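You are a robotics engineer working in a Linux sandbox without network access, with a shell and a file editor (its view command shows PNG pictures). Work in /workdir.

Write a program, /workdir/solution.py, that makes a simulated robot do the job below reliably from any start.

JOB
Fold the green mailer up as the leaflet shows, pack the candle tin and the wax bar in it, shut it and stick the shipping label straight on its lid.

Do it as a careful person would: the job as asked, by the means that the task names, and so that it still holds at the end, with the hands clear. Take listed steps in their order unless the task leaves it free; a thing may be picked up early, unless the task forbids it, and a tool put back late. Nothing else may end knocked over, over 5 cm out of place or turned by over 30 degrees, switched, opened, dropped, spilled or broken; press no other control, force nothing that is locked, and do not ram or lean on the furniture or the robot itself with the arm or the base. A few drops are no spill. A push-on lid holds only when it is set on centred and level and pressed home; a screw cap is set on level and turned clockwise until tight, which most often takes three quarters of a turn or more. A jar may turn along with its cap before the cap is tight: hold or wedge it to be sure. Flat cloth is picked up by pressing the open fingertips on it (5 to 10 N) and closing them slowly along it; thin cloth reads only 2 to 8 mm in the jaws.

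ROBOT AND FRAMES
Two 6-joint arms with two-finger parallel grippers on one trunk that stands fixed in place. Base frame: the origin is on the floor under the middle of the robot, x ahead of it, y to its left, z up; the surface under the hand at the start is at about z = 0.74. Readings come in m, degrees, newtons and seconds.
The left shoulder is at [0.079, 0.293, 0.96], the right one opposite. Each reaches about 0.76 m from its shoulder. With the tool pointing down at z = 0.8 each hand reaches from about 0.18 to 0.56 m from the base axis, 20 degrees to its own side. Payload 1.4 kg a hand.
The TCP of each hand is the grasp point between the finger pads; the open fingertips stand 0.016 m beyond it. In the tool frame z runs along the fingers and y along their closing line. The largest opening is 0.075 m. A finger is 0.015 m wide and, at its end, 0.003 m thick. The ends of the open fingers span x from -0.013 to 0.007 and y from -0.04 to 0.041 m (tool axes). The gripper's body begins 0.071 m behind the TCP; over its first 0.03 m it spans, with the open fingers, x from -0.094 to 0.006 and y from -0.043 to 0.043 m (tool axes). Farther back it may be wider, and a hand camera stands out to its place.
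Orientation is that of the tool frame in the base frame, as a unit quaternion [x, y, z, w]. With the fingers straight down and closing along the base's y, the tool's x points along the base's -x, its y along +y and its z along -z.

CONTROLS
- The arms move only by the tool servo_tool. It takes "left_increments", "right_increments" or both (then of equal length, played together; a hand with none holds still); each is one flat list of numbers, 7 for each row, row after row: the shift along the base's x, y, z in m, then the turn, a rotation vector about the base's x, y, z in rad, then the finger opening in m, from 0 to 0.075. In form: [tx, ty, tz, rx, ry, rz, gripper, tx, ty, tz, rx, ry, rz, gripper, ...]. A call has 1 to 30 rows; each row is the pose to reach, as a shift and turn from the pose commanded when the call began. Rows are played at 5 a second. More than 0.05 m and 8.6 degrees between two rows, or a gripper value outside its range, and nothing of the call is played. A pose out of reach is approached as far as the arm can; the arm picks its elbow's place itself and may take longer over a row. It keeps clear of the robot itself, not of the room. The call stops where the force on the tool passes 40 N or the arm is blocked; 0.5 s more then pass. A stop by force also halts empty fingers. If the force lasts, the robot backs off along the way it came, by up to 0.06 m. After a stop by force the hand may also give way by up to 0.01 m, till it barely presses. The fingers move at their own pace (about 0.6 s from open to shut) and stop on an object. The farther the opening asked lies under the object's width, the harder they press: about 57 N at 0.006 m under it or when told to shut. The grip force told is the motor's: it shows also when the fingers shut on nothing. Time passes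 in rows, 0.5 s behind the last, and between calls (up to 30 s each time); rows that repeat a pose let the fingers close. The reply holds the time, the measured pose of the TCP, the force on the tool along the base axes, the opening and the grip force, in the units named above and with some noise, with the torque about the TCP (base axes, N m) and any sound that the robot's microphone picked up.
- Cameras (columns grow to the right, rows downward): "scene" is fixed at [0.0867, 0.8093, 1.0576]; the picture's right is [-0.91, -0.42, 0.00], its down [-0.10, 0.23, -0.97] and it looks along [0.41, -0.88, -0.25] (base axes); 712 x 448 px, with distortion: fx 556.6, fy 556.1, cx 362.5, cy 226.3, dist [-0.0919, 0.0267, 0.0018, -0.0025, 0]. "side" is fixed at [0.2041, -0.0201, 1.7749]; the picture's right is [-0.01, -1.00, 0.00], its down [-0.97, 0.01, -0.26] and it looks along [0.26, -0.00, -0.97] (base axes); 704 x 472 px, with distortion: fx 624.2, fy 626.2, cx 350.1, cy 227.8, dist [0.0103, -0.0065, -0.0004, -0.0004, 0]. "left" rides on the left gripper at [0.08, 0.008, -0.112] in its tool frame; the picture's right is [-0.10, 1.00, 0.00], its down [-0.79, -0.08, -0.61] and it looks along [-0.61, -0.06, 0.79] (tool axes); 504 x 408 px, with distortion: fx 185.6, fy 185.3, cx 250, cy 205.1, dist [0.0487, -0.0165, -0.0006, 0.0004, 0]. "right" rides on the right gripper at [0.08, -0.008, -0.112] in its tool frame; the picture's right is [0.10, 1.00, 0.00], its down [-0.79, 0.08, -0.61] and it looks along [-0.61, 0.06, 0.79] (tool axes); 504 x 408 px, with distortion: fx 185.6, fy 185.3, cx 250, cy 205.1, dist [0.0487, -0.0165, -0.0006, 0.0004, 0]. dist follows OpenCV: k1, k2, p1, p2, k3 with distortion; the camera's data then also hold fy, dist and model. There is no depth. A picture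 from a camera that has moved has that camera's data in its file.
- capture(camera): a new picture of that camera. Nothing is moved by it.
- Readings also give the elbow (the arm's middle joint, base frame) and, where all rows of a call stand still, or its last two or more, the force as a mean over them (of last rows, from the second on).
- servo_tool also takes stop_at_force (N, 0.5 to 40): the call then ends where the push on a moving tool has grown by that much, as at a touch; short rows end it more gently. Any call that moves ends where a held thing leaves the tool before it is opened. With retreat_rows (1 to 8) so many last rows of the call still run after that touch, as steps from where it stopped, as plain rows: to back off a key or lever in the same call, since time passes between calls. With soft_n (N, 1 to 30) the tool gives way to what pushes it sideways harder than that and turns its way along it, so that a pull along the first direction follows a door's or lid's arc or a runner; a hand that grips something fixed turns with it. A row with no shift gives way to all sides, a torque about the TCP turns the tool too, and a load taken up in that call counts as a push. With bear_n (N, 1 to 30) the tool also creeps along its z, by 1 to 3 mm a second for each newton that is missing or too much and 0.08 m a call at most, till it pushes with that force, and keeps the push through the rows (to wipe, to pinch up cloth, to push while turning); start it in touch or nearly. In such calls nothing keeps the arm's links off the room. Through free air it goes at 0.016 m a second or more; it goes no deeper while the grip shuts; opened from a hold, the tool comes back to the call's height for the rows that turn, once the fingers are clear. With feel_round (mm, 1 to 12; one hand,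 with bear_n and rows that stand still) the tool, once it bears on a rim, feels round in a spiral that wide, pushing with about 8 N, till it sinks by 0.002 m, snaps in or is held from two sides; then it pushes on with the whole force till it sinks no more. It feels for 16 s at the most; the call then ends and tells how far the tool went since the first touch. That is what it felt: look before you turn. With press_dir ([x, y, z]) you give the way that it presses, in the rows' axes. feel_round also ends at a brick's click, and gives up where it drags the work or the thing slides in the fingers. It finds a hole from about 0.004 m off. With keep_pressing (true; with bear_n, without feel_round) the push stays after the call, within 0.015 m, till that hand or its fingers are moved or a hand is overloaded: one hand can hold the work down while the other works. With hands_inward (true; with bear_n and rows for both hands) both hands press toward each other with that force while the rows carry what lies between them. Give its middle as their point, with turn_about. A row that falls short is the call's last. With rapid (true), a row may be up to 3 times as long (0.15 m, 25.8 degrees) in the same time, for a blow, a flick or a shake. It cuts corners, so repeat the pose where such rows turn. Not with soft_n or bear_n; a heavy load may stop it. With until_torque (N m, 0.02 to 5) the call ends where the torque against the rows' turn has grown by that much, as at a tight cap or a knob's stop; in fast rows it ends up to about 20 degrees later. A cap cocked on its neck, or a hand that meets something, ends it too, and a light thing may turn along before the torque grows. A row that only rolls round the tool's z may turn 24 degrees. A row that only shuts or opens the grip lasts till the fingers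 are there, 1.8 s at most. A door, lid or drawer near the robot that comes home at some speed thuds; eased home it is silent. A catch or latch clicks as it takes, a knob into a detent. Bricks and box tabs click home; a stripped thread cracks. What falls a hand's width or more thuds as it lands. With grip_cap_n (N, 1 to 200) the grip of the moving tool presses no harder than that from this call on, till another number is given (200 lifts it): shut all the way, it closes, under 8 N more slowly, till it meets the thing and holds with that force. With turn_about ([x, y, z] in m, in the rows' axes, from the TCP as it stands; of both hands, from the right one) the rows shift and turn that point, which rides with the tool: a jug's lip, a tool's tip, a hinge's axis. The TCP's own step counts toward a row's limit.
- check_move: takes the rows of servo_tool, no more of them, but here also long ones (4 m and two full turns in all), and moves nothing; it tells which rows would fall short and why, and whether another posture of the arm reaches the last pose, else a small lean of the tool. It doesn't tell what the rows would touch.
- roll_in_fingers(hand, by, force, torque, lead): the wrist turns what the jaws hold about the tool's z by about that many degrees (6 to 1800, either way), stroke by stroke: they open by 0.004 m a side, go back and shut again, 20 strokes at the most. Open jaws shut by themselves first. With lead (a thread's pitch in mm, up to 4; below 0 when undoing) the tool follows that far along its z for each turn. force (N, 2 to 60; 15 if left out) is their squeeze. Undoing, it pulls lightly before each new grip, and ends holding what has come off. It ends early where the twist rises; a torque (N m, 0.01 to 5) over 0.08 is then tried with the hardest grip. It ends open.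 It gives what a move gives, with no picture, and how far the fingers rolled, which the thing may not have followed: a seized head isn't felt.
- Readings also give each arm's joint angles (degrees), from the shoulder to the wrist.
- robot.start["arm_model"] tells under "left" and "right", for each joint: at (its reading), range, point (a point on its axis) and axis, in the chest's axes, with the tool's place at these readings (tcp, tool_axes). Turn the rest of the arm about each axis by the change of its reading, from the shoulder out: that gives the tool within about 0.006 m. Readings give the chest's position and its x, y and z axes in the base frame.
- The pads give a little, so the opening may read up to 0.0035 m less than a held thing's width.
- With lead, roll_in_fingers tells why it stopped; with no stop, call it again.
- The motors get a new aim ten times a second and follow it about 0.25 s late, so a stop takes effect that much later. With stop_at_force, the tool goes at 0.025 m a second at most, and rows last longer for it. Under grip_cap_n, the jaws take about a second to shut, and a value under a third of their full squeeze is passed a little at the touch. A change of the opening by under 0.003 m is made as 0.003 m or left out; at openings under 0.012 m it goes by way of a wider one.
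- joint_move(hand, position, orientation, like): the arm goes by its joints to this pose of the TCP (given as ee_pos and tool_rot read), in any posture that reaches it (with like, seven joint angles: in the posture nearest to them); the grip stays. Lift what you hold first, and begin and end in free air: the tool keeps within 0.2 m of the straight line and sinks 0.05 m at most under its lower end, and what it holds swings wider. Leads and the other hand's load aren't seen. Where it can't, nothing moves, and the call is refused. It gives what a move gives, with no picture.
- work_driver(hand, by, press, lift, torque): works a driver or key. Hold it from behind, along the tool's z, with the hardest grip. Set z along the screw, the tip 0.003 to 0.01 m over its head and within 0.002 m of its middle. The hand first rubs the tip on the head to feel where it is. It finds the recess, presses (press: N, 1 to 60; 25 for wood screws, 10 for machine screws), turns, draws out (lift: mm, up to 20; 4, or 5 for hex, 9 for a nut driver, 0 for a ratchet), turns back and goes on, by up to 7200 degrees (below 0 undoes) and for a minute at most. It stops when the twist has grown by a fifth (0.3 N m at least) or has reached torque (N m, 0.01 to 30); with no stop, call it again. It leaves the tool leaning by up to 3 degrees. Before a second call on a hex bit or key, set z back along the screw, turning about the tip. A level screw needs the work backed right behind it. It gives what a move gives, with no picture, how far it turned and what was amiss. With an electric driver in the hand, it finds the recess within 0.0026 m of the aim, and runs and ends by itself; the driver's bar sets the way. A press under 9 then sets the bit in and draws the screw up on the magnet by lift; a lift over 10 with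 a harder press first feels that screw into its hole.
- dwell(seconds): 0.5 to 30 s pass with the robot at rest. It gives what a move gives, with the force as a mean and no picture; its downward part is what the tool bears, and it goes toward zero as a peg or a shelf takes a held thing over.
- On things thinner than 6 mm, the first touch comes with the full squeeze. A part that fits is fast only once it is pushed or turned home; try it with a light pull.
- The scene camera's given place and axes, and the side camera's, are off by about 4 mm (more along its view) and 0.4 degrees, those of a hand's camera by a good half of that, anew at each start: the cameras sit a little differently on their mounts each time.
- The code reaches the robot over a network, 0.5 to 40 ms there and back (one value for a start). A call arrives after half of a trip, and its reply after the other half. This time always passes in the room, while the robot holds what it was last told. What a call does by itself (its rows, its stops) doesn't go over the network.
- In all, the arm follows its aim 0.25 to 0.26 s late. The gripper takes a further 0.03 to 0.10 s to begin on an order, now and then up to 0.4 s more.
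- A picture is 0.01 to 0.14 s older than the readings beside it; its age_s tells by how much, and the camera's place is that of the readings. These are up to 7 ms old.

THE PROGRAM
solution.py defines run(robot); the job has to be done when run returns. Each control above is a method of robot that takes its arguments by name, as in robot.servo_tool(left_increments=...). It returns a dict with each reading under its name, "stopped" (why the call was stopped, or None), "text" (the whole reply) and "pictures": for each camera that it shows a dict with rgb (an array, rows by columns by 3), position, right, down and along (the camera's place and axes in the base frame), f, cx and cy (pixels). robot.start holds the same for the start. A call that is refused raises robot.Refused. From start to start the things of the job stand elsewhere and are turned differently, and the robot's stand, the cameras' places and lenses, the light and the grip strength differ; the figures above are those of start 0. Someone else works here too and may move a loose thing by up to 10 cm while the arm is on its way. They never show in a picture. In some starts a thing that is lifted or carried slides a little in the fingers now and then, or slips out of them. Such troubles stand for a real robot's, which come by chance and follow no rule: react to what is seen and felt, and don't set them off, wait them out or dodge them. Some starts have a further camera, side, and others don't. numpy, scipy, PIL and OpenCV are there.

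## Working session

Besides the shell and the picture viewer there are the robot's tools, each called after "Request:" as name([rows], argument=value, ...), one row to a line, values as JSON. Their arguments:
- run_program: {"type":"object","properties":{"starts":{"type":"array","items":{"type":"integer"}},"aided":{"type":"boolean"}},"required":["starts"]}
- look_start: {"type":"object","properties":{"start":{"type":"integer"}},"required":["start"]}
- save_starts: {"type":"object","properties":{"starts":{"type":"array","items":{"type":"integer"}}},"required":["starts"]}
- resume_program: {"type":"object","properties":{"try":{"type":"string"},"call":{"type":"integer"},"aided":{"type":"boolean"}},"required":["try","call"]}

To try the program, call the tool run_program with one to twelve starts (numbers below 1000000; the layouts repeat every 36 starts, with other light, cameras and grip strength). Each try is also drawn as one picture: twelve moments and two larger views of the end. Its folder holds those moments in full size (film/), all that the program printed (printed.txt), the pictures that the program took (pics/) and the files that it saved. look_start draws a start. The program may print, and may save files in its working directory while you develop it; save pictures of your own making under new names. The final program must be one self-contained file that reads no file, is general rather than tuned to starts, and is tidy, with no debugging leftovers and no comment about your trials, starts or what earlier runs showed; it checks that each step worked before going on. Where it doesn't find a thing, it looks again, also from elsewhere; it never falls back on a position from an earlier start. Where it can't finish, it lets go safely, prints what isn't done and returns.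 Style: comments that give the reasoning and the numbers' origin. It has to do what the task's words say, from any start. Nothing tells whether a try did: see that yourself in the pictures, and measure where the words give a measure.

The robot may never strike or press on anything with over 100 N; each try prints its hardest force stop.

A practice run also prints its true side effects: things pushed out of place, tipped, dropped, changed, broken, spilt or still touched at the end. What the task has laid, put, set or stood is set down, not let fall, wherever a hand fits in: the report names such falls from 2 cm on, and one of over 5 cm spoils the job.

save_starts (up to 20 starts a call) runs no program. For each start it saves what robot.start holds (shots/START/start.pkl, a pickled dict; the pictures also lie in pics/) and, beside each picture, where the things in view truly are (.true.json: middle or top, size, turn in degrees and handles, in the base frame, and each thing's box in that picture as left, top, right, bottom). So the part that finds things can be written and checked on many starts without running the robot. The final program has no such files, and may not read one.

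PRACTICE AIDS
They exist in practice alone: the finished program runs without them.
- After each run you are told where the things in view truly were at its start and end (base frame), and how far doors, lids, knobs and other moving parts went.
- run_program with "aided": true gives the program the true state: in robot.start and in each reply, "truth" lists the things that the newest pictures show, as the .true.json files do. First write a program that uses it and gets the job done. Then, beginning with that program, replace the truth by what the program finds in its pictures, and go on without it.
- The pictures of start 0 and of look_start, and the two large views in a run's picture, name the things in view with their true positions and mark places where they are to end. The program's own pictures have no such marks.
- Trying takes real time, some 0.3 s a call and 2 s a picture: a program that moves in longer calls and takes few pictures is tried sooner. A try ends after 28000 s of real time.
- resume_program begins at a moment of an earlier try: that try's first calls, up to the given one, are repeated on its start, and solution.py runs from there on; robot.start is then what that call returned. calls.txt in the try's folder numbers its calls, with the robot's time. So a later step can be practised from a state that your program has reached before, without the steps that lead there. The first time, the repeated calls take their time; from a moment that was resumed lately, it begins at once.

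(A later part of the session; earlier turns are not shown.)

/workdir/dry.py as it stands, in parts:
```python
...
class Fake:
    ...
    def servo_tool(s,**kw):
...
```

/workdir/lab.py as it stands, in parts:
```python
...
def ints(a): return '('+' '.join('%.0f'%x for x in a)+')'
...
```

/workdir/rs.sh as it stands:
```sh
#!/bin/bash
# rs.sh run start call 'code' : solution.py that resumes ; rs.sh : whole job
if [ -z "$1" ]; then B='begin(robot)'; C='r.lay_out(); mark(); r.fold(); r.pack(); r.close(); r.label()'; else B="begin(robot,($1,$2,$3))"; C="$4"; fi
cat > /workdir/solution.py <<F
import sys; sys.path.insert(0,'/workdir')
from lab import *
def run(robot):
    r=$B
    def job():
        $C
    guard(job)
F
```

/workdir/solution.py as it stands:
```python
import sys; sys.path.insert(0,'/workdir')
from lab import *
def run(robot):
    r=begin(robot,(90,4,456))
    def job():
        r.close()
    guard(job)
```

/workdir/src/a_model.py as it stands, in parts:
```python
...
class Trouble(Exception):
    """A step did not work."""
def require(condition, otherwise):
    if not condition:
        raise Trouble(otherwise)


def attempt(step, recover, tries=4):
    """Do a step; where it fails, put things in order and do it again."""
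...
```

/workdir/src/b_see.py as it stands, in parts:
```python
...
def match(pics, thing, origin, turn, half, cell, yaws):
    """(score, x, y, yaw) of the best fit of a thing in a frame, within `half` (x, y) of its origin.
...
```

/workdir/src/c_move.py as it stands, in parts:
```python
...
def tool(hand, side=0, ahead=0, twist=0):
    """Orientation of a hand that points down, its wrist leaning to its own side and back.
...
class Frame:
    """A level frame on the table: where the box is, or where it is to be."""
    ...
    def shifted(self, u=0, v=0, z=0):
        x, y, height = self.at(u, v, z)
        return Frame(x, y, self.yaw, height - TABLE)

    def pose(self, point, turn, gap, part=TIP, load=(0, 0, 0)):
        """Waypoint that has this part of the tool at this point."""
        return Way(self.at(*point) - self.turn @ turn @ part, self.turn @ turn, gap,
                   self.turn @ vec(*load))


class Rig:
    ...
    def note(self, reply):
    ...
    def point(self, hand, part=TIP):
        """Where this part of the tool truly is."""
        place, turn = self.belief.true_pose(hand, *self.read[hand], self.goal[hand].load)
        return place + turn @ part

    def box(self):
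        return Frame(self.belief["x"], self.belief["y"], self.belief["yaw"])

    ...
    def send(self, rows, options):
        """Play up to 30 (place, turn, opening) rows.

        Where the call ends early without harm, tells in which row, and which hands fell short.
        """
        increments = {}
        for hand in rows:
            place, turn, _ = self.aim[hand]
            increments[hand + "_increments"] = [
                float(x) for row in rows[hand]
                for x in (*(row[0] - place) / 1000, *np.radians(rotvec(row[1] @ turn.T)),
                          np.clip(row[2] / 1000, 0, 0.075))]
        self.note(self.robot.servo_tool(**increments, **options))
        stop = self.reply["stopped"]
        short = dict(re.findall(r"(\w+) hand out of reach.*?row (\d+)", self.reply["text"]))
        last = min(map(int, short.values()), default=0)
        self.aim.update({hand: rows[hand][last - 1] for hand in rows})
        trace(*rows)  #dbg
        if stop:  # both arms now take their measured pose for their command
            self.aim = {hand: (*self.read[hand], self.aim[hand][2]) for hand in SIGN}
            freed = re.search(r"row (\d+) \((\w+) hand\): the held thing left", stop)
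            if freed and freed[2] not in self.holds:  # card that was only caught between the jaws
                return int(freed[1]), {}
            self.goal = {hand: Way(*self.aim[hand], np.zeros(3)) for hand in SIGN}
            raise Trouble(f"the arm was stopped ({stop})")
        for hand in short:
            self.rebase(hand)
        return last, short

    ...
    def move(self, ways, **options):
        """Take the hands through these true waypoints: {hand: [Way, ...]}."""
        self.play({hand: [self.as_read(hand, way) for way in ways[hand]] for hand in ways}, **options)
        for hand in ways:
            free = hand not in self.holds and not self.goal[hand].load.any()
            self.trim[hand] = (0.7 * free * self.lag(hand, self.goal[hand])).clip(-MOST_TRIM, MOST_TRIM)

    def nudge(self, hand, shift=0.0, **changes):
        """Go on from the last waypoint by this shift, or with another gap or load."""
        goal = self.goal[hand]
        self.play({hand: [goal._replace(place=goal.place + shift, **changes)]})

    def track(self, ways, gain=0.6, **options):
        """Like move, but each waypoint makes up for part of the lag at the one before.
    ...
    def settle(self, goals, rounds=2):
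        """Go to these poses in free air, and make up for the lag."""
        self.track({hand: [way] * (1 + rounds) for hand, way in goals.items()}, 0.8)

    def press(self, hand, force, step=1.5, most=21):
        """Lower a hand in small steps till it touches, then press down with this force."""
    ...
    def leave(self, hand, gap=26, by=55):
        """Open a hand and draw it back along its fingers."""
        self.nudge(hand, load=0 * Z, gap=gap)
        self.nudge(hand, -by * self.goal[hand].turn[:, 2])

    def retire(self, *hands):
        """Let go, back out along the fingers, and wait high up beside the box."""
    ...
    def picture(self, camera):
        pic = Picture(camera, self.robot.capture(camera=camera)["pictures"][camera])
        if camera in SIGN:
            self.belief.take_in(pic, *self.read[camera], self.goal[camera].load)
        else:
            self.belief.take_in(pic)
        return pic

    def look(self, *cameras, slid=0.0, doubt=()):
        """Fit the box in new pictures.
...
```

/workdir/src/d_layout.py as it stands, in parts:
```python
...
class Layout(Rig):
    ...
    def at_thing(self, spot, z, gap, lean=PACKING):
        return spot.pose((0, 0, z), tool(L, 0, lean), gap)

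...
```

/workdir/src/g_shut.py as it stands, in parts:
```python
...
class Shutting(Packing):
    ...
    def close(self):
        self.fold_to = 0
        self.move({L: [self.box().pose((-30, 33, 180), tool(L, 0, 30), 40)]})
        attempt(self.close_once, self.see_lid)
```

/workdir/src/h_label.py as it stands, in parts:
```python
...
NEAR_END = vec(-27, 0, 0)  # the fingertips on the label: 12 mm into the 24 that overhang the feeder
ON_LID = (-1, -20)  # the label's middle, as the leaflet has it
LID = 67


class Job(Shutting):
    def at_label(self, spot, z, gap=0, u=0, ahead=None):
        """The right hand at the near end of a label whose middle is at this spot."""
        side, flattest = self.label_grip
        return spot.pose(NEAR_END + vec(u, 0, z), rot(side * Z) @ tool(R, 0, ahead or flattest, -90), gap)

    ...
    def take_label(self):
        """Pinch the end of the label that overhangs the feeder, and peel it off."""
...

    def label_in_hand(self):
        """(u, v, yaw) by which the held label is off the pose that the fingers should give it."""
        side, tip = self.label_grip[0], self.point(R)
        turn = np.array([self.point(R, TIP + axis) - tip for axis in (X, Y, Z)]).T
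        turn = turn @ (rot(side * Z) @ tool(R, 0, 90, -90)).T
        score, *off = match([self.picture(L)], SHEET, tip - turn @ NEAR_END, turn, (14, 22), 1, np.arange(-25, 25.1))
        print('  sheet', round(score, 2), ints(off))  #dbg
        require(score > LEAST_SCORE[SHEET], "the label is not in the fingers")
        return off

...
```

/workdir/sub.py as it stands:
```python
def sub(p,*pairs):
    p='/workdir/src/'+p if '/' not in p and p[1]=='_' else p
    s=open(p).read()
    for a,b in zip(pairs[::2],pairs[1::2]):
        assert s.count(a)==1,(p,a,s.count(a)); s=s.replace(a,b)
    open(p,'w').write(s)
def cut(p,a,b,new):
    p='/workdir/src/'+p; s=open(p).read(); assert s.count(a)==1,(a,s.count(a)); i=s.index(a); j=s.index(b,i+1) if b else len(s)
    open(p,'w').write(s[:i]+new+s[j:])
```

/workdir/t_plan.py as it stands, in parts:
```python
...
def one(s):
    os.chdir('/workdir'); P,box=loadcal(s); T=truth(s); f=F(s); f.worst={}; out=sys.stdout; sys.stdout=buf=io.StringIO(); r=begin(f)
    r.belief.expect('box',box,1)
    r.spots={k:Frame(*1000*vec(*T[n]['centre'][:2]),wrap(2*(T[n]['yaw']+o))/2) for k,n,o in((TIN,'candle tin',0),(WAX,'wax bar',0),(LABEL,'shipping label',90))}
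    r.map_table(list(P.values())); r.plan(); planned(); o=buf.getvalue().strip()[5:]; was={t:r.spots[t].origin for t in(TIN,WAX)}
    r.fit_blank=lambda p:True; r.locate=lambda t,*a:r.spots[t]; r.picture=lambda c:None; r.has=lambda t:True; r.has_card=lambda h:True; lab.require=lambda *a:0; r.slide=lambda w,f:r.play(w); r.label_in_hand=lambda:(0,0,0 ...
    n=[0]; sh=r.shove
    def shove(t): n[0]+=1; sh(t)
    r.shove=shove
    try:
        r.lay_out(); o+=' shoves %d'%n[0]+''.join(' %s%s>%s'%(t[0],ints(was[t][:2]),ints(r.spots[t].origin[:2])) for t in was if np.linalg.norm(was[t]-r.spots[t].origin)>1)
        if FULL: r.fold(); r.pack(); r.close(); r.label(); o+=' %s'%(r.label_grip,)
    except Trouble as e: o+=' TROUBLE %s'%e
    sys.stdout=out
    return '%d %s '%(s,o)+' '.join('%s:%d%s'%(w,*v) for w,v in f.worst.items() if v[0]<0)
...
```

```bash
cd /workdir; python3 - <<'E'
from sub import *
cut('h_label.py','    def label_in_hand(self):',None,'''    def view_lid(self):
        """Fit the box from straight above the label's place; from there a droop does not look like a turn."""
        self.move({L: [self.box().pose((0, 100, 170), tool(L, 15, 10, -20), SHUT),
                       self.box().pose((10, 45, 150), tool(L, 15, 10, -90), SHUT)]})
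        return self.look(L, *self.fixed, slid=3)[0]

    def label_in_hand(self):
        """(u, v, yaw) by which the held label is off the pose that the fingers should give it."""
        side, tip = self.label_grip[0], self.point(R)
        turn = np.array([self.point(R, TIP + axis) - tip for axis in (X, Y, Z)]).T
        turn = turn @ (rot(side * Z) @ tool(R, 0, 90, -90)).T @ rot(DROOP * Y)
        score, *off = match([self.picture(L)], SHEET, tip - turn @ NEAR_END, turn, (16, 24), 1,
                            np.arange(-30, 30.1, 0.5))
        print('  sheet', self.robot.n, round(score, 2), ints(off))  #dbg
        self.label_held = score > LEAST_SCORE[SHEET]
        require(self.label_held, "the label is not in the fingers")
        return off

    def dab(self, u, v):
        """Press on a spot of the lid with the left fingertips."""
        way = self.box().pose((u, v, LID + 10), tool(L, 20, 5), SHUT)
        self.move({L: [way._replace(place=way.place + 10 * Z)]})
        self.settle({L: way}, 1)
        self.press(L, 8, most=27)

    def lay_label(self):
        """Lay the label on the lid, hold it there with the left hand, and let go."""
        def held(z, gap=0, back=0):
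            way = self.at_label(spot, z, gap, ahead=71 - back / 3)
            return way._replace(place=way.place - back * way.turn[:, 2] * vec(1, 1, 0))

        if not self.label_held:
            self.take_label()
        self.view_lid()
        spot = wanted = self.box().shifted(*ON_LID)
        self.move({R: [self.at_label(spot, 135)]})
        for heights in ((115, 108, 108), (108, 108, 108)):  # the second look catches a slide in the fingers
            self.track({R: [held(z) for z in heights]})
            u, v, yaw = self.label_in_hand()
            spot = Frame(*wanted.origin[:2], wanted.yaw - yaw).shifted(-u, -v)
        self.track({R: [held(z) for z in (108, 104, 100, 96, 90, 85, 80, 76, 73, 72)]})
        self.move({L: [self.box().pose((15, 20, 130), tool(L, 20, 5), SHUT)]})
        self.dab(15, -15)
        self.track({R: [held(72, 8), held(77, 16)] + [held(75, 16, back) for back in (6, 12, 20, 35)]})
        self.label_held = False
        self.move({R: [held(110, 30, 70)]})

    def smooth_label(self):
        """Press the label down from end to end, and see that it lies straight."""
        for u in (-10, -30, 32):
            self.nudge(L, 14 * Z, load=0 * Z)
            self.dab(u, ON_LID[1])
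        self.leave(L, SHUT)
        pic, lid = self.view_lid(), self.box().shifted(*ON_LID, LID)
        score, u, v, yaw = match([pic], SHEET, lid.origin, lid.turn, (20, 40), 1, np.arange(-30, 30.1))
        print('  stuck', self.robot.n, round(score, 2), ints([u, v, yaw]))  #dbg
        return score > LEAST_SCORE[SHEET] and abs(yaw) < 8

    def lift_label(self):
        """After a mishap with the label: lift it if the hand still has it, else take the hand away."""
        if self.label_held:
            self.nudge(R, (TABLE + 135 - self.point(R)[2]) * Z)
        self.retire(*(L,) if self.label_held else (L, R))

    def label(self):
        self.label_held = False
        self.move({R: [self.box().pose((-40, -140, 170), tool(R, 15, 5, 30), 60)]})
        attempt(self.lay_label, self.lift_label)
        require(attempt(self.smooth_label, lambda: self.retire(L)), "the label is not seen lying straight on the lid")

    def withdraw(self):
        """Set down what the left hand still carries, and take both hands away."""
        with suppress(Trouble):
            if L in self.holds:
                self.press(L, 1, 4, 200)
        with suppress(Trouble):
            self.retire(L, R)


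def run(robot):
    job = Job(robot)
    steps = {"laying out the blank": job.lay_out, "folding the mailer": job.fold, "packing": job.pack,
             "shutting the lid": job.close, "sticking on the label": job.label}
    for done, step in enumerate(steps.values()):
        try:
            step()
        except Trouble as trouble:
            print(f"Not done: {', '.join(list(steps)[done:])}, because {trouble}.")
            break
    job.withdraw()
''')
sub('h_label.py','LID = 67\n','LID = 67\nDROOP = 5  # of the label, from the fingers that hold it by one end\n')
sub('c_move.py','''        self.note(self.robot.servo_tool(**increments, **options))
''','''        try:
            self.note(self.robot.servo_tool(**increments, **options))
        except self.robot.Refused as refusal:
            raise Trouble(f"a move was refused ({refusal})") from refusal
''')
sub('/workdir/rs.sh',"r.close(); r.label()'","r.close(); r.label(); r.withdraw()'")
sub('/workdir/t_plan.py',"r.label_in_hand=lambda:(0,0,0);","r.label_in_hand=lambda:(0,0,0); ins=iter([0,1,0,1]); r.lies_inside=lambda t:(r.move({L:[r.at_thing(r.box().shifted(-15),115,60)]}),next(ins))[1]; lab.match=lambda *a:(1,0,0,0);","r.close(); r.label();","r.close(); r.label(); r.withdraw();")
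E
python3 t_plan.py f "[0,3,6,8,9,13]" 2>&1 | cut -c1-330
```

```text
0 edge 236 fl(385 -15)28 ba(360 -15)79 le(360 -15)16 ri(360 10)16 st(360 40)96 sh(450 25)116 shoves 0 (20, 70) 
3 edge 200 fl(365 105)-12 ba(360 65)20 le(360 105)-12 ri(360 135)-32 st(360 115)52 sh(450 25)24 shoves 1 w(567 325)>(534 364) (25, 70) stroke:-3br
6 edge 240 fl(385 25)20 ba(360 25)73 le(380 25)28 ri(370 70)24 st(360 35)121 sh(450 -30)104 shoves 2 c(416 229)>(414 316) w(512 225)>(534 324) (45, 54) take_label:-9br
8 edge 232 fl(385 20)20 ba(360 -50)24 le(380 10)20 ri(375 55)16 st(360 40)96 sh(450 -30)80 shoves 2 c(459 214)>(462 300) w(654 278)>(582 276) (45, 54) 
9 edge 348 tu(440 25)20 fl(440 25)56 ba(400 20)82 le(405 20)56 ri(405 -15)36 st(400 40)48 sh(450 25)96 shoves 1 w(709 394)>(563 396) (20, 70) 
13 edge 332 tu(430 40)18 fl(425 40)36 ba(390 -5)41 le(395 -5)28 ri(395 10)28 st(390 40)23 sh(450 5)54 shoves 1 w(571 271)>(515 340) (15, 70) 
```

```bash
cd /workdir; ./rs.sh
```

```text
(no output)
```

Request:
run_program(starts=[5,6,7,8,9,10,11,12,13,14], aided=true)

```text
start 5: the program ran to its end; ended at 385 s after 338 calls; force stops 4, the hardest at 65 N; side effects: sp mailer front is still touched; sp label feed is still touched; picture: runs/099_start5/film.png
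truly, at the start (base frame, m): green mailer middle [0.376, 0.122, 0.741], turned -66.0 degrees; candle tin middle [0.327, 0.472, 0.75], turned -60.0 degrees; green mailer inside top [0.38, 0.124, 0.743], turned -66.0 degrees; wax bar middle [0.517, 0.379, 0.749], turned -30.0 degrees; shipping label middle [0.504, -0.11, 0.815], turned -114.0 degrees; green mailer left inner wall middle [0.299, 0.3, 0.741], turned to -0.0 degrees (shut 90.0, open 0.0); green mailer left wall top middle [0.312, 0.269, 0.741], turned to -0.0 degrees (shut 90.0, open 0.0); green mailer left outer wall middle [0.326, 0.237, 0.741], turned to -0.0 degrees (shut 90.0, open 0.0); green mailer left back ear middle [0.402, 0.253, 0.741], turned to 0.0 degrees (shut 90.0, open 0.0); green mailer left front ear middle [0.262, 0.193, 0.741], turned to -0.0 degrees (shut 90.0, open 0.0); green mailer left lid wing middle [0.475, 0.279, 0.741], turned to 0.0 degrees (shut 90.0, open 0.0); green mailer back wall middle [0.448, 0.153, 0.741], turned to -0.0 degrees (shut 90.0, open 0.0); green mailer front wall middle [0.305, 0.091, 0.741], turned to 0.0 degrees (shut 90.0, open 0.0); green mailer lid middle [0.518, 0.184, 0.741], turned to -0.0 degrees (shut 90.0, open 0.0); green mailer tuck flap middle [0.584, 0.213, 0.741], turned to -0.0 degrees (shut 90.0, open 0.0); label feeder middle [0.544, -0.128, 0.777], turned -114.0 degrees
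truly, at the end (base frame, m): green mailer middle [0.356, 0.061, 0.755], turned -90.0 degrees; candle tin middle [0.327, 0.472, 0.75], turned -60.0 degrees; green mailer inside top [0.359, 0.061, 0.757], turned -90.0 degrees; wax bar middle [0.499, 0.404, 0.749], turned 0.0 degrees; shipping label middle [0.513, -0.113, 0.815], turned -141.0 degrees; green mailer left front ear middle [0.32, 0.152, 0.777], turned to 89.3 degrees (shut 90.0, open 0.0); green mailer right back ear middle [0.412, -0.049, 0.795], turned to 0.1 degrees (shut 90.0, open 0.0); green mailer left wall top middle [0.338, 0.152, 0.816], turned to 80.7 degrees (shut 90.0, open 0.0); green mailer left inner wall middle [0.347, 0.148, 0.787], turned to 98.6 degrees (shut 90.0, open 0.0); green mailer left outer wall middle [0.347, 0.155, 0.785], turned to 89.6 degrees (shut 90.0, open 0.0); green mailer front wall middle [0.3, 0.062, 0.771], turned to 86.4 degrees (shut 90.0, open 0.0); green mailer right lid wing middle [0.442, -0.044, 0.866], turned to 1.4 degrees (shut 90.0, open 0.0); green mailer right wall top middle [0.354, -0.099, 0.756], turned to 1.0 degrees (shut 90.0, open 0.0); green mailer right outer wall middle [0.355, -0.064, 0.756], turned to 1.4 degrees (shut 90.0, open 0.0); green mailer right inner wall middle [0.354, -0.133, 0.758], turned to 0.0 degrees (shut 90.0, open 0.0); green mailer left back ear middle [0.395, 0.151, 0.804], turned to 89.1 degrees (shut 90.0, open 0.0)
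truly, parts that move: green mailer left inner wall turns from 90 (shut) to 0 (open) degrees: -0 at the start, -0.4 to 110.3 on the way, 98.6 at the end; green mailer left wall top turns from 90 (shut) to 0 (open) degrees: -0 at the start, -0.7 to 100.7 on the way, 80.7 at the end; green mailer left outer wall turns from 90 (shut) to 0 (open) degrees: -0 at the start, -2.6 to 90.3 on the way, 89.6 at the end; green mailer left back ear turns from 90 (shut) to 0 (open) degrees: 0 at the start, 0 to 106.6 on the way, 89.1 at the end; green mailer left front ear turns from 90 (shut) to 0 (open) degrees: -0 at the start, -0 to 164.5 on the way, 89.3 at the end; green mailer left lid wing turns from 90 (shut) to 0 (open) degrees: 0 at the start, 0 to 14.6 on the way, 7.7 at the end; green mailer back wall turns from 90 (shut) to 0 (open) degrees: -0 at the start, -0 to 119.5 on the way, 48.3 at the end; green mailer front wall turns from 90 (shut) to 0 (open) degrees: 0 at the start, -29.1 to 112.2 on the way, 86.4 at the end

start 6: the program ran to its end; ended at 1008 s after 1035 calls; force stops 0; side effects: none; picture: runs/099_start6/film.png
truly, at the start (base frame, m): green mailer middle [0.364, -0.062, 0.741], turned -99.0 degrees; candle tin middle [0.416, 0.229, 0.75], turned -107.0 degrees; green mailer inside top [0.368, -0.062, 0.743], turned -99.0 degrees; wax bar middle [0.512, 0.225, 0.749], turned -37.0 degrees; shipping label middle [0.354, -0.375, 0.815], turned -75.0 degrees; folded teal t-shirt middle [0.442, 0.535, 0.771], turned -89.0 degrees; folded blue t-shirt middle [0.445, 0.54, 0.75], turned -91.0 degrees; green mailer right front ear middle [0.271, -0.159, 0.741], turned to -0.0 degrees (shut 90.0, open 0.0); green mailer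 right outer wall middle [0.345, -0.185, 0.741], turned to -0.0 degrees (shut 90.0, open 0.0); green mailer right wall top middle [0.339, -0.22, 0.741], turned to -0.0 degrees (shut 90.0, open 0.0); green mailer right inner wall middle [0.334, -0.253, 0.741], turned to -0.0 degrees (shut 90.0, open 0.0); green mailer front wall middle [0.287, -0.05, 0.741], turned to 0.0 degrees (shut 90.0, open 0.0); green mailer right back ear middle [0.422, -0.182, 0.741], turned to 0.0 degrees (shut 90.0, open 0.0); label feeder middle [0.396, -0.364, 0.777], turned -75.0 degrees; green mailer back wall middle [0.441, -0.074, 0.741], turned to -0.0 degrees (shut 90.0, open 0.0); green mailer right lid wing middle [0.5, -0.189, 0.741], turned to 0.0 degrees (shut 90.0, open 0.0)
truly, at the end (base frame, m): green mailer middle [0.448, -0.015, 0.741], turned -94.0 degrees; shipping label middle [0.446, -0.035, 0.804], turned -94.0 degrees; green mailer lid middle [0.448, -0.015, 0.802], turned to 91.5 degrees (shut 90.0, open 0.0); green mailer back wall middle [0.494, -0.018, 0.773], turned to 91.2 degrees (shut 90.0, open 0.0); green mailer right wall top middle [0.441, -0.105, 0.805], turned to 79.2 degrees (shut 90.0, open 0.0); green mailer right lid wing middle [0.444, -0.097, 0.78], turned to 89.1 degrees (shut 90.0, open 0.0); green mailer right inner wall middle [0.442, -0.101, 0.775], turned to 100.0 degrees (shut 90.0, open 0.0); green mailer right outer wall middle [0.441, -0.108, 0.773], turned to 89.7 degrees (shut 90.0, open 0.0); green mailer tuck flap middle [0.404, -0.012, 0.772], turned to 88.1 degrees (shut 90.0, open 0.0); green mailer front wall middle [0.401, -0.012, 0.773], turned to 89.2 degrees (shut 90.0, open 0.0); green mailer right front ear middle [0.415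, -0.103, 0.772], turned to 89.4 degrees (shut 90.0, open 0.0); green mailer left lid wing middle [0.456, 0.067, 0.78], turned to 89.0 degrees (shut 90.0, open 0.0); green mailer left wall top middle [0.455, 0.075, 0.804], turned to 94.2 degrees (shut 90.0, open 0.0); green mailer left inner wall middle [0.454, 0.071, 0.773], turned to 85.2 degrees (shut 90.0, open 0.0); green mailer left outer wall middle [0.455, 0.078, 0.773], turned to 89.6 degrees (shut 90.0, open 0.0); mailer leaflet middle [0.785, 0.002, 0.873], turned -95.0 degrees
truly, parts that move: green mailer right front ear turns from 90 (shut) to 0 (open) degrees: -0 at the start, -0 to 148.9 on the way, 89.4 at the end; green mailer right outer wall turns from 90 (shut) to 0 (open) degrees: -0 at the start, -7.2 to 90.4 on the way, 89.7 at the end; green mailer right wall top turns from 90 (shut) to 0 (open) degrees: -0 at the start, -0 to 98.9 on the way, 79.2 at the end; green mailer right inner wall turns from 90 (shut) to 0 (open) degrees: -0 at the start, -0 to 111.2 on the way, 100 at the end; green mailer front wall turns from 90 (shut) to 0 (open) degrees: 0 at the start, -25.1 to 112.3 on the way, 89.2 at the end; green mailer right back ear turns from 90 (shut) to 0 (open) degrees: 0 at the start, -0.7 to 135.2 on the way, 89.4 at the end; green mailer back wall turns from 90 (shut) to 0 (open) degrees: -0 at the start, -0 to 117.4 on the way, 91.2 at the end; green mailer right lid wing turns from 90 (shut) to 0 (open) degrees: 0 at the start, 0 to 172 on the way, 89.1 at the end

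start 7: the program ran to its end; ended at 768 s after 707 calls; force stops 0; side effects: none; picture: runs/099_start7/film.png
truly, at the start (base frame, m): green mailer middle [0.348, 0.037, 0.741], turned -67.0 degrees; candle tin middle [0.512, 0.335, 0.75], turned 91.0 degrees; green mailer inside top [0.351, 0.039, 0.743], turned -67.0 degrees; wax bar middle [0.416, 0.38, 0.749], turned 172.0 degrees; shipping label middle [0.453, -0.261, 0.815], turned -122.0 degrees; green mailer right front ear middle [0.319, -0.094, 0.741], turned to -0.0 degrees (shut 90.0, open 0.0); green mailer right outer wall middle [0.396, -0.078, 0.741], turned to -0.0 degrees (shut 90.0, open 0.0); green mailer right wall top middle [0.409, -0.111, 0.741], turned to -0.0 degrees (shut 90.0, open 0.0); green mailer front wall middle [0.276, 0.007, 0.741], turned to 0.0 degrees (shut 90.0, open 0.0); green mailer right inner wall middle [0.422, -0.142, 0.741], turned to -0.0 degrees (shut 90.0, open 0.0); green mailer right back ear middle [0.46, -0.035, 0.741], turned to 0.0 degrees (shut 90.0, open 0.0); green mailer left inner wall middle [0.273, 0.216, 0.741], turned to -0.0 degrees (shut 90.0, open 0.0); green mailer left wall top middle [0.286, 0.185, 0.741], turned to -0.0 degrees (shut 90.0, open 0.0); green mailer back wall middle [0.42, 0.067, 0.741], turned to -0.0 degrees (shut 90.0, open 0.0); green mailer left back ear middle [0.376, 0.168, 0.741], turned to 0.0 degrees (shut 90.0, open 0.0); green mailer left outer wall middle [0.3, 0.152, 0.741], turned to -0.0 degrees (shut 90.0, open 0.0)
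truly, at the end (base frame, m): shipping label middle [0.443, -0.001, 0.804], turned -91.0 degrees; green mailer left wall top middle [0.445, 0.109, 0.804], turned to 94.5 degrees (shut 90.0, open 0.0); green mailer right wall top middle [0.442, -0.071, 0.805], turned to 79.9 degrees (shut 90.0, open 0.0); green mailer right front ear middle [0.415, -0.071, 0.772], turned to 89.4 degrees (shut 90.0, open 0.0); green mailer left outer wall middle [0.445, 0.112, 0.773], turned to 89.6 degrees (shut 90.0, open 0.0); green mailer right outer wall middle [0.441, -0.075, 0.773], turned to 89.6 degrees (shut 90.0, open 0.0); green mailer left lid wing middle [0.447, 0.1, 0.78], turned to 90.6 degrees (shut 90.0, open 0.0); green mailer left inner wall middle [0.445, 0.105, 0.773], turned to 84.9 degrees (shut 90.0, open 0.0); green mailer right lid wing middle [0.444, -0.064, 0.78], turned to 89.1 degrees (shut 90.0, open 0.0); green mailer right inner wall middle [0.442, -0.068, 0.775], turned to 99.3 degrees (shut 90.0, open 0.0); label feeder middle [0.491, -0.284, 0.777], turned -122.0 degrees; green mailer front wall middle [0.396, 0.02, 0.773], turned to 89.2 degrees (shut 90.0, open 0.0); green mailer lid middle [0.444, 0.019, 0.802], turned to 91.5 degrees (shut 90.0, open 0.0); green mailer tuck flap middle [0.399, 0.02, 0.772], turned to 88.1 degrees (shut 90.0, open 0.0); green mailer back wall middle [0.489, 0.018, 0.773], turned to 91.2 degrees (shut 90.0, open 0.0); mailer leaflet middle [0.742, 0.065, 0.873], turned -99.0 degrees
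truly, parts that move: green mailer right front ear turns from 90 (shut) to 0 (open) degrees: -0 at the start, -0 to 153.3 on the way, 89.4 at the end; green mailer right outer wall turns from 90 (shut) to 0 (open) degrees: -0 at the start, -7.1 to 90.4 on the way, 89.6 at the end; green mailer right wall top turns from 90 (shut) to 0 (open) degrees: -0 at the start, -0 to 98.5 on the way, 79.9 at the end; green mailer front wall turns from 90 (shut) to 0 (open) degrees: 0 at the start, -25.6 to 112.3 on the way, 89.2 at the end; green mailer right inner wall turns from 90 (shut) to 0 (open) degrees: -0 at the start, -0 to 110.4 on the way, 99.3 at the end; green mailer right back ear turns from 90 (shut) to 0 (open) degrees: 0 at the start, 0 to 142.8 on the way, 89.4 at the end; green mailer left inner wall turns from 90 (shut) to 0 (open) degrees: -0 at the start, -0 to 105.4 on the way, 84.9 at the end; green mailer left wall top turns from 90 (shut) to 0 (open) degrees: -0 at the start, -0 to 101.6 on the way, 94.5 at the end

start 8: the program ran to its end; ended at 1026 s after 977 calls; force stops 0; side effects: sp label is still touched; picture: runs/099_start8/film.png
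truly, at the start (base frame, m): green mailer middle [0.342, 0.017, 0.741], turned -88.0 degrees; candle tin middle [0.459, 0.214, 0.75], turned 176.0 degrees; green mailer inside top [0.346, 0.017, 0.743], turned -88.0 degrees; wax bar middle [0.654, 0.278, 0.749], turned 80.0 degrees; shipping label middle [0.354, -0.405, 0.815], turned -58.0 degrees; green mailer right outer wall middle [0.347, -0.108, 0.741], turned to -0.0 degrees (shut 90.0, open 0.0); green mailer right wall top middle [0.349, -0.143, 0.741], turned to -0.0 degrees (shut 90.0, open 0.0); green mailer right front ear middle [0.27, -0.096, 0.741], turned to -0.0 degrees (shut 90.0, open 0.0); folded teal t-shirt middle [0.442, 0.535, 0.771], turned -89.0 degrees; green mailer right inner wall middle [0.35, -0.176, 0.741], turned to -0.0 degrees (shut 90.0, open 0.0); folded blue t-shirt middle [0.445, 0.54, 0.75], turned -91.0 degrees; green mailer right back ear middle [0.423, -0.09, 0.741], turned to 0.0 degrees (shut 90.0, open 0.0); green mailer front wall middle [0.265, 0.014, 0.741], turned to -0.0 degrees (shut 90.0, open 0.0); green mailer back wall middle [0.42, 0.02, 0.741], turned to -0.0 degrees (shut 90.0, open 0.0); green mailer right lid wing middle [0.5, -0.081, 0.741], turned to 0.0 degrees (shut 90.0, open 0.0); green mailer lid middle [0.497, 0.023, 0.741], turned to -0.0 degrees (shut 90.0, open 0.0)
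truly, at the end (base frame, m): green mailer middle [0.458, -0.036, 0.741], turned -96.0 degrees; shipping label middle [0.455, -0.056, 0.804], turned -95.0 degrees; green mailer lid middle [0.459, -0.036, 0.802], turned to 91.5 degrees (shut 90.0, open 0.0); green mailer back wall middle [0.504, -0.041, 0.773], turned to 91.2 degrees (shut 90.0, open 0.0); green mailer right wall top middle [0.449, -0.126, 0.805], turned to 79.3 degrees (shut 90.0, open 0.0); green mailer right lid wing middle [0.452, -0.118, 0.78], turned to 90.0 degrees (shut 90.0, open 0.0); green mailer right inner wall middle [0.449, -0.122, 0.775], turned to 99.9 degrees (shut 90.0, open 0.0); green mailer tuck flap middle [0.415, -0.031, 0.772], turned to 88.1 degrees (shut 90.0, open 0.0); green mailer front wall middle [0.412, -0.031, 0.773], turned to 89.2 degrees (shut 90.0, open 0.0); green mailer right outer wall middle [0.449, -0.129, 0.773], turned to 89.7 degrees (shut 90.0, open 0.0); green mailer right front ear middle [0.422, -0.123, 0.772], turned to 89.4 degrees (shut 90.0, open 0.0); green mailer left lid wing middle [0.469, 0.045, 0.78], turned to 89.7 degrees (shut 90.0, open 0.0); green mailer left wall top middle [0.468, 0.054, 0.804], turned to 94.2 degrees (shut 90.0, open 0.0); green mailer left inner wall middle [0.468, 0.05, 0.773], turned to 85.1 degrees (shut 90.0, open 0.0); green mailer left outer wall middle [0.468, 0.057, 0.773], turned to 89.6 degrees (shut 90.0, open 0.0); mailer leaflet middle [0.756, -0.064, 0.873], turned -96.0 degrees
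truly, parts that move: green mailer right outer wall turns from 90 (shut) to 0 (open) degrees: -0 at the start, -6.2 to 90.4 on the way, 89.7 at the end; green mailer right wall top turns from 90 (shut) to 0 (open) degrees: -0 at the start, -0 to 98.6 on the way, 79.3 at the end; green mailer right front ear turns from 90 (shut) to 0 (open) degrees: -0 at the start, -0 to 148.2 on the way, 89.4 at the end; green mailer right inner wall turns from 90 (shut) to 0 (open) degrees: -0 at the start, -0 to 111.3 on the way, 99.9 at the end; green mailer right back ear turns from 90 (shut) to 0 (open) degrees: 0 at the start, -0.1 to 127.7 on the way, 89.4 at the end; green mailer front wall turns from 90 (shut) to 0 (open) degrees: -0 at the start, -24 to 111.2 on the way, 89.2 at the end; green mailer back wall turns from 90 (shut) to 0 (open) degrees: -0 at the start, -0 to 117.3 on the way, 91.2 at the end; green mailer right lid wing turns from 90 (shut) to 0 (open) degrees: 0 at the start, 0 to 172 on the way, 90 at the end

start 9: the program ran to its end; ended at 525 s after 591 calls; force stops 0; side effects: sp mailer front is still touched; sp mailer lid is still touched; picture: runs/099_start9/film.png
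truly, at the start (base frame, m): green mailer middle [0.513, -0.048, 0.741], turned 105.0 degrees; candle tin middle [0.45, 0.362, 0.75], turned -122.0 degrees; green mailer inside top [0.51, -0.049, 0.743], turned 105.0 degrees; wax bar middle [0.709, 0.394, 0.749], turned -113.0 degrees; shipping label middle [0.62, -0.273, 0.815], turned -96.0 degrees; green mailer tuck flap middle [0.294, -0.109, 0.741], turned to -0.0 degrees (shut 90.0, open 0.0); green mailer right lid wing middle [0.337, 0.012, 0.741], turned to 0.0 degrees (shut 90.0, open 0.0); green mailer lid middle [0.364, -0.089, 0.741], turned to -0.0 degrees (shut 90.0, open 0.0); green mailer right back ear middle [0.41, 0.038, 0.741], turned to 0.0 degrees (shut 90.0, open 0.0); green mailer right inner wall middle [0.462, 0.139, 0.741], turned to -0.0 degrees (shut 90.0, open 0.0); green mailer left lid wing middle [0.393, -0.19, 0.741], turned to 0.0 degrees (shut 90.0, open 0.0); green mailer right wall top middle [0.471, 0.106, 0.741], turned to -0.0 degrees (shut 90.0, open 0.0); green mailer back wall middle [0.438, -0.069, 0.741], turned to -0.0 degrees (shut 90.0, open 0.0); green mailer right outer wall middle [0.48, 0.072, 0.741], turned to -0.0 degrees (shut 90.0, open 0.0); green mailer left back ear middle [0.469, -0.175, 0.741], turned to 0.0 degrees (shut 90.0, open 0.0); green mailer right front ear middle [0.558, 0.078, 0.741], turned to -0.0 degrees (shut 90.0, open 0.0)
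truly, at the end (base frame, m): green mailer middle [0.402, 0.012, 0.744], turned -91.0 degrees; candle tin middle [0.45, 0.362, 0.75], turned -122.0 degrees; green mailer inside top [0.406, 0.012, 0.746], turned -91.0 degrees; wax bar middle [0.545, 0.402, 0.749], turned -179.0 degrees; shipping label middle [0.62, -0.273, 0.815], turned -96.0 degrees; green mailer front wall middle [0.349, 0.014, 0.775], turned to 78.4 degrees (shut 90.0, open 0.0); green mailer left lid wing middle [0.558, 0.113, 0.742], turned to 1.4 degrees (shut 90.0, open 0.0); green mailer lid middle [0.556, 0.009, 0.743], turned to -0.0 degrees (shut 90.0, open 0.0); green mailer right front ear middle [0.355, -0.095, 0.778], turned to 21.7 degrees (shut 90.0, open 0.0); green mailer tuck flap middle [0.629, 0.007, 0.743], turned to 0.0 degrees (shut 90.0, open 0.0); green mailer back wall middle [0.48, 0.01, 0.743], turned to 0.8 degrees (shut 90.0, open 0.0); green mailer left back ear middle [0.48, 0.12, 0.742], turned to 1.4 degrees (shut 90.0, open 0.0); green mailer right outer wall middle [0.399, -0.113, 0.747], turned to 0.0 degrees (shut 90.0, open 0.0); green mailer right wall top middle [0.398, -0.148, 0.747], turned to 0.1 degrees (shut 90.0, open 0.0); green mailer left front ear middle [0.352, 0.124, 0.772], turned to 0.0 degrees (shut 90.0, open 0.0); green mailer right lid wing middle [0.553, -0.096, 0.745], turned to 0.1 degrees (shut 90.0, open 0.0)
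truly, parts that move: green mailer tuck flap turns from 90 (shut) to 0 (open) degrees: -0 at the start, -0 to -0 on the way, 0 at the end; green mailer right lid wing turns from 90 (shut) to 0 (open) degrees: 0 at the start, 0 to 0.1 on the way, 0.1 at the end; green mailer lid turns from 90 (shut) to 0 (open) degrees: -0 at the start, -0.1 to -0 on the way, -0 at the end; green mailer right back ear turns from 90 (shut) to 0 (open) degrees: 0 at the start, 0 to 0.1 on the way, 0 at the end; green mailer right inner wall turns from 90 (shut) to 0 (open) degrees: -0 at the start, -0 to -0 on the way, -0 at the end; green mailer left lid wing turns from 90 (shut) to 0 (open) degrees: 0 at the start, 0 to 2.1 on the way, 1.4 at the end; green mailer right wall top turns from 90 (shut) to 0 (open) degrees: -0 at the start, -0 to 0.2 on the way, 0.1 at the end; green mailer back wall turns from 90 (shut) to 0 (open) degrees: -0 at the start, -0.1 to 1.3 on the way, 0.8 at the end

start 10: the program ran to its end; ended at 993 s after 890 calls; force stops 0; side effects: none; picture: runs/099_start10/film.png
truly, at the start (base frame, m): green mailer middle [0.471, 0.072, 0.741], turned -116.0 degrees; candle tin middle [0.552, 0.358, 0.75], turned -9.0 degrees; green mailer inside top [0.475, 0.07, 0.743], turned -116.0 degrees; wax bar middle [0.454, 0.507, 0.749], turned 42.0 degrees; shipping label middle [0.445, -0.259, 0.815], turned -74.0 degrees; green mailer right front ear middle [0.355, 0.006, 0.741], turned to -0.0 degrees (shut 90.0, open 0.0); green mailer right inner wall middle [0.387, -0.103, 0.741], turned to -0.0 degrees (shut 90.0, open 0.0); green mailer right wall top middle [0.402, -0.072, 0.741], turned to -0.0 degrees (shut 90.0, open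 0.0); green mailer right outer wall middle [0.417, -0.041, 0.741], turned to -0.0 degrees (shut 90.0, open 0.0); green mailer front wall middle [0.401, 0.105, 0.741], turned to 0.0 degrees (shut 90.0, open 0.0); green mailer right back ear middle [0.493, -0.061, 0.741], turned to 0.0 degrees (shut 90.0, open 0.0); label feeder middle [0.487, -0.247, 0.777], turned -74.0 degrees; green mailer back wall middle [0.542, 0.038, 0.741], turned to -0.0 degrees (shut 90.0, open 0.0); green mailer right lid wing middle [0.565, -0.089, 0.741], turned to 0.0 degrees (shut 90.0, open 0.0); green mailer left front ear middle [0.45, 0.204, 0.741], turned to -0.0 degrees (shut 90.0, open 0.0); green mailer lid middle [0.611, 0.005, 0.741], turned to -0.0 degrees (shut 90.0, open 0.0)
truly, at the end (base frame, m): green mailer middle [0.493, 0.045, 0.741], turned -63.0 degrees; shipping label middle [0.497, 0.026, 0.804], turned -62.0 degrees; green mailer left wall top middle [0.452, 0.125, 0.804], turned to 93.5 degrees (shut 90.0, open 0.0); green mailer left outer wall middle [0.45, 0.128, 0.773], turned to 89.6 degrees (shut 90.0, open 0.0); green mailer left lid wing middle [0.457, 0.119, 0.78], turned to 89.1 degrees (shut 90.0, open 0.0); green mailer left inner wall middle [0.453, 0.122, 0.773], turned to 85.9 degrees (shut 90.0, open 0.0); label feeder middle [0.488, -0.247, 0.777], turned -74.0 degrees; green mailer right wall top middle [0.533, -0.036, 0.805], turned to 79.9 degrees (shut 90.0, open 0.0); green mailer front wall middle [0.451, 0.023, 0.773], turned to 89.2 degrees (shut 90.0, open 0.0); green mailer tuck flap middle [0.453, 0.025, 0.772], turned to 88.1 degrees (shut 90.0, open 0.0); green mailer right lid wing middle [0.531, -0.027, 0.78], turned to 91.7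 degrees (shut 90.0, open 0.0); green mailer right inner wall middle [0.532, -0.032, 0.775], turned to 99.4 degrees (shut 90.0, open 0.0); green mailer right outer wall middle [0.535, -0.039, 0.773], turned to 89.6 degrees (shut 90.0, open 0.0); green mailer lid middle [0.493, 0.045, 0.802], turned to 91.5 degrees (shut 90.0, open 0.0); green mailer back wall middle [0.533, 0.066, 0.773], turned to 91.2 degrees (shut 90.0, open 0.0)
truly, parts that move: green mailer right front ear turns from 90 (shut) to 0 (open) degrees: -0 at the start, -0 to 148.5 on the way, 89.4 at the end; green mailer right inner wall turns from 90 (shut) to 0 (open) degrees: -0 at the start, -0.1 to 105.5 on the way, 99.4 at the end; green mailer right wall top turns from 90 (shut) to 0 (open) degrees: -0 at the start, -0.8 to 90.5 on the way, 79.9 at the end; green mailer right outer wall turns from 90 (shut) to 0 (open) degrees: -0 at the start, -6.1 to 90.4 on the way, 89.6 at the end; green mailer front wall turns from 90 (shut) to 0 (open) degrees: 0 at the start, -32.2 to 112 on the way, 89.2 at the end; green mailer right back ear turns from 90 (shut) to 0 (open) degrees: 0 at the start, -0.1 to 141.1 on the way, 89.4 at the end; green mailer back wall turns from 90 (shut) to 0 (open) degrees: -0 at the start, -0.1 to 117.8 on the way, 91.2 at the end; green mailer right lid wing turns from 90 (shut) to 0 (open) degrees: 0 at the start, -38.9 to 172 on the way, 91.7 at the end

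start 11: the program ran to its end; ended at 951 s after 800 calls; force stops 0; side effects: sp mailer lid is still touched; picture: runs/099_start11/film.png
truly, at the start (base frame, m): green mailer middle [0.336, -0.042, 0.741], turned -111.0 degrees; candle tin middle [0.528, 0.185, 0.75], turned -75.0 degrees; green mailer inside top [0.34, -0.043, 0.743], turned -111.0 degrees; wax bar middle [0.439, 0.279, 0.749], turned -125.0 degrees; shipping label middle [0.362, -0.444, 0.815], turned -94.0 degrees; green mailer right outer wall middle [0.291, -0.158, 0.741], turned to -0.0 degrees (shut 90.0, open 0.0); green mailer right back ear middle [0.368, -0.172, 0.741], turned to 0.0 degrees (shut 90.0, open 0.0); green mailer right wall top middle [0.279, -0.191, 0.741], turned to -0.0 degrees (shut 90.0, open 0.0); green mailer right front ear middle [0.225, -0.117, 0.741], turned to -0.0 degrees (shut 90.0, open 0.0); folded teal t-shirt middle [0.442, 0.485, 0.771], turned -89.0 degrees; green mailer back wall middle [0.409, -0.07, 0.741], turned to -0.0 degrees (shut 90.0, open 0.0); green mailer front wall middle [0.264, -0.014, 0.741], turned to 0.0 degrees (shut 90.0, open 0.0); green mailer right inner wall middle [0.267, -0.223, 0.741], turned to -0.0 degrees (shut 90.0, open 0.0); folded blue t-shirt middle [0.445, 0.489, 0.75], turned -91.0 degrees; green mailer right lid wing middle [0.442, -0.195, 0.741], turned to 0.0 degrees (shut 90.0, open 0.0); green mailer lid middle [0.48, -0.097, 0.741], turned to -0.0 degrees (shut 90.0, open 0.0)
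truly, at the end (base frame, m): green mailer middle [0.39, -0.017, 0.741], turned -116.0 degrees; candle tin middle [0.388, -0.045, 0.753], turned -103.0 degrees; wax bar middle [0.41, 0.011, 0.752], turned 156.0 degrees; shipping label middle [0.362, -0.444, 0.815], turned -94.0 degrees; green mailer tuck flap middle [0.356, -0.001, 0.857], turned to 79.4 degrees (shut 90.0, open 0.0); green mailer lid middle [0.404, -0.024, 0.838], turned to 40.3 degrees (shut 90.0, open 0.0); green mailer left wall top middle [0.429, 0.064, 0.804], turned to 94.5 degrees (shut 90.0, open 0.0); green mailer left lid wing middle [0.424, 0.056, 0.822], turned to 92.1 degrees (shut 90.0, open 0.0); green mailer front wall middle [0.348, 0.003, 0.773], turned to 89.4 degrees (shut 90.0, open 0.0); green mailer right lid wing middle [0.354, -0.089, 0.823], turned to 93.8 degrees (shut 90.0, open 0.0); green mailer left outer wall middle [0.431, 0.067, 0.773], turned to 89.6 degrees (shut 90.0, open 0.0); green mailer left inner wall middle [0.428, 0.061, 0.773], turned to 84.8 degrees (shut 90.0, open 0.0); green mailer right wall top middle [0.351, -0.098, 0.805], turned to 80.1 degrees (shut 90.0, open 0.0); green mailer right front ear middle [0.327, -0.087, 0.772], turned to 89.4 degrees (shut 90.0, open 0.0); green mailer back wall middle [0.431, -0.037, 0.773], turned to 91.2 degrees (shut 90.0, open 0.0); green mailer right inner wall middle [0.353, -0.095, 0.775], turned to 99.2 degrees (shut 90.0, open 0.0)
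truly, parts that move: green mailer right outer wall turns from 90 (shut) to 0 (open) degrees: -0 at the start, -7.3 to 90.4 on the way, 89.6 at the end; green mailer right back ear turns from 90 (shut) to 0 (open) degrees: 0 at the start, 0 to 126.9 on the way, 89.4 at the end; green mailer right wall top turns from 90 (shut) to 0 (open) degrees: -0 at the start, -0 to 98.3 on the way, 80.1 at the end; green mailer right front ear turns from 90 (shut) to 0 (open) degrees: -0 at the start, -0 to 155.1 on the way, 89.4 at the end; green mailer back wall turns from 90 (shut) to 0 (open) degrees: -0 at the start, -0.1 to 113.3 on the way, 91.2 at the end; green mailer front wall turns from 90 (shut) to 0 (open) degrees: 0 at the start, -26 to 111.6 on the way, 89.4 at the end; green mailer right inner wall turns from 90 (shut) to 0 (open) degrees: -0 at the start, -0 to 111.6 on the way, 99.2 at the end; green mailer right lid wing turns from 90 (shut) to 0 (open) degrees: 0 at the start, 0 to 172 on the way, 93.8 at the end

start 12: the program ran to its end; ended at 804 s after 680 calls; force stops 0; side effects: sp mailer flap is still touched; sp mailer left side is still touched; picture: runs/099_start12/film.png
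truly, at the start (base frame, m): green mailer middle [0.451, 0.124, 0.741], turned -62.0 degrees; candle tin middle [0.506, 0.386, 0.75], turned -77.0 degrees; green mailer inside top [0.454, 0.126, 0.743], turned -62.0 degrees; wax bar middle [0.643, 0.379, 0.749], turned -54.0 degrees; shipping label middle [0.578, -0.313, 0.815], turned -80.0 degrees; green mailer left inner wall middle [0.36, 0.295, 0.741], turned to -0.0 degrees (shut 90.0, open 0.0); green mailer left wall top middle [0.376, 0.265, 0.741], turned to -0.0 degrees (shut 90.0, open 0.0); green mailer left outer wall middle [0.392, 0.234, 0.741], turned to -0.0 degrees (shut 90.0, open 0.0); green mailer left front ear middle [0.331, 0.185, 0.741], turned to -0.0 degrees (shut 90.0, open 0.0); green mailer left back ear middle [0.466, 0.257, 0.741], turned to 0.0 degrees (shut 90.0, open 0.0); green mailer front wall middle [0.382, 0.087, 0.741], turned to 0.0 degrees (shut 90.0, open 0.0); green mailer right front ear middle [0.435, -0.009, 0.741], turned to -0.0 degrees (shut 90.0, open 0.0); green mailer left lid wing middle [0.537, 0.288, 0.741], turned to 0.0 degrees (shut 90.0, open 0.0); green mailer back wall middle [0.52, 0.16, 0.741], turned to -0.0 degrees (shut 90.0, open 0.0); green mailer right outer wall middle [0.509, 0.013, 0.741], turned to -0.0 degrees (shut 90.0, open 0.0); green mailer right wall top middle [0.525, -0.017, 0.741], turned to -0.0 degrees (shut 90.0, open 0.0)
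truly, at the end (base frame, m): green mailer middle [0.466, -0.019, 0.741], turned -114.0 degrees; candle tin middle [0.456, -0.047, 0.753], turned -99.0 degrees; green mailer inside top [0.47, -0.021, 0.743], turned -114.0 degrees; wax bar middle [0.478, 0.009, 0.752], turned -22.0 degrees; shipping label middle [0.578, -0.313, 0.815], turned -80.0 degrees; green mailer tuck flap middle [0.503, -0.035, 0.922], turned to -2.3 degrees (shut 90.0, open 0.0); green mailer left outer wall middle [0.503, 0.066, 0.773], turned to 90.3 degrees (shut 90.0, open 0.0); green mailer left wall top middle [0.502, 0.063, 0.805], turned to 79.7 degrees (shut 90.0, open 0.0); green mailer left inner wall middle [0.5, 0.06, 0.775], turned to 99.5 degrees (shut 90.0, open 0.0); green mailer lid middle [0.506, -0.037, 0.849], turned to 4.1 degrees (shut 90.0, open 0.0); green mailer left lid wing middle [0.538, 0.061, 0.848], turned to 25.8 degrees (shut 90.0, open 0.0); green mailer right lid wing middle [0.452, -0.103, 0.847], turned to 88.2 degrees (shut 90.0, open 0.0); green mailer front wall middle [0.424, -0.001, 0.773], turned to 90.5 degrees (shut 90.0, open 0.0); green mailer back wall middle [0.509, -0.038, 0.773], turned to 89.8 degrees (shut 90.0, open 0.0); green mailer right wall top middle [0.43, -0.102, 0.805], turned to 80.0 degrees (shut 90.0, open 0.0); green mailer right inner wall middle [0.431, -0.098, 0.775], turned to 99.3 degrees (shut 90.0, open 0.0)
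truly, parts that move: green mailer left inner wall turns from 90 (shut) to 0 (open) degrees: -0 at the start, -1.3 to 109.3 on the way, 99.5 at the end; green mailer left wall top turns from 90 (shut) to 0 (open) degrees: -0 at the start, -0 to 101.6 on the way, 79.7 at the end; green mailer left outer wall turns from 90 (shut) to 0 (open) degrees: -0 at the start, -0 to 91.9 on the way, 90.3 at the end; green mailer left front ear turns from 90 (shut) to 0 (open) degrees: -0 at the start, -0 to 170.5 on the way, 89.8 at the end; green mailer left back ear turns from 90 (shut) to 0 (open) degrees: 0 at the start, 0 to 107.4 on the way, 89.8 at the end; green mailer front wall turns from 90 (shut) to 0 (open) degrees: 0 at the start, -26.2 to 111.2 on the way, 90.5 at the end; green mailer right front ear turns from 90 (shut) to 0 (open) degrees: -0 at the start, -0 to 152.3 on the way, 89.4 at the end; green mailer left lid wing turns from 90 (shut) to 0 (open) degrees: 0 at the start, 0 to 56.9 on the way, 25.8 at the end

start 13: the program ran to its end; ended at 1066 s after 1034 calls; force stops 3, the hardest at 53 N; side effects: none; picture: runs/099_start13/film.png
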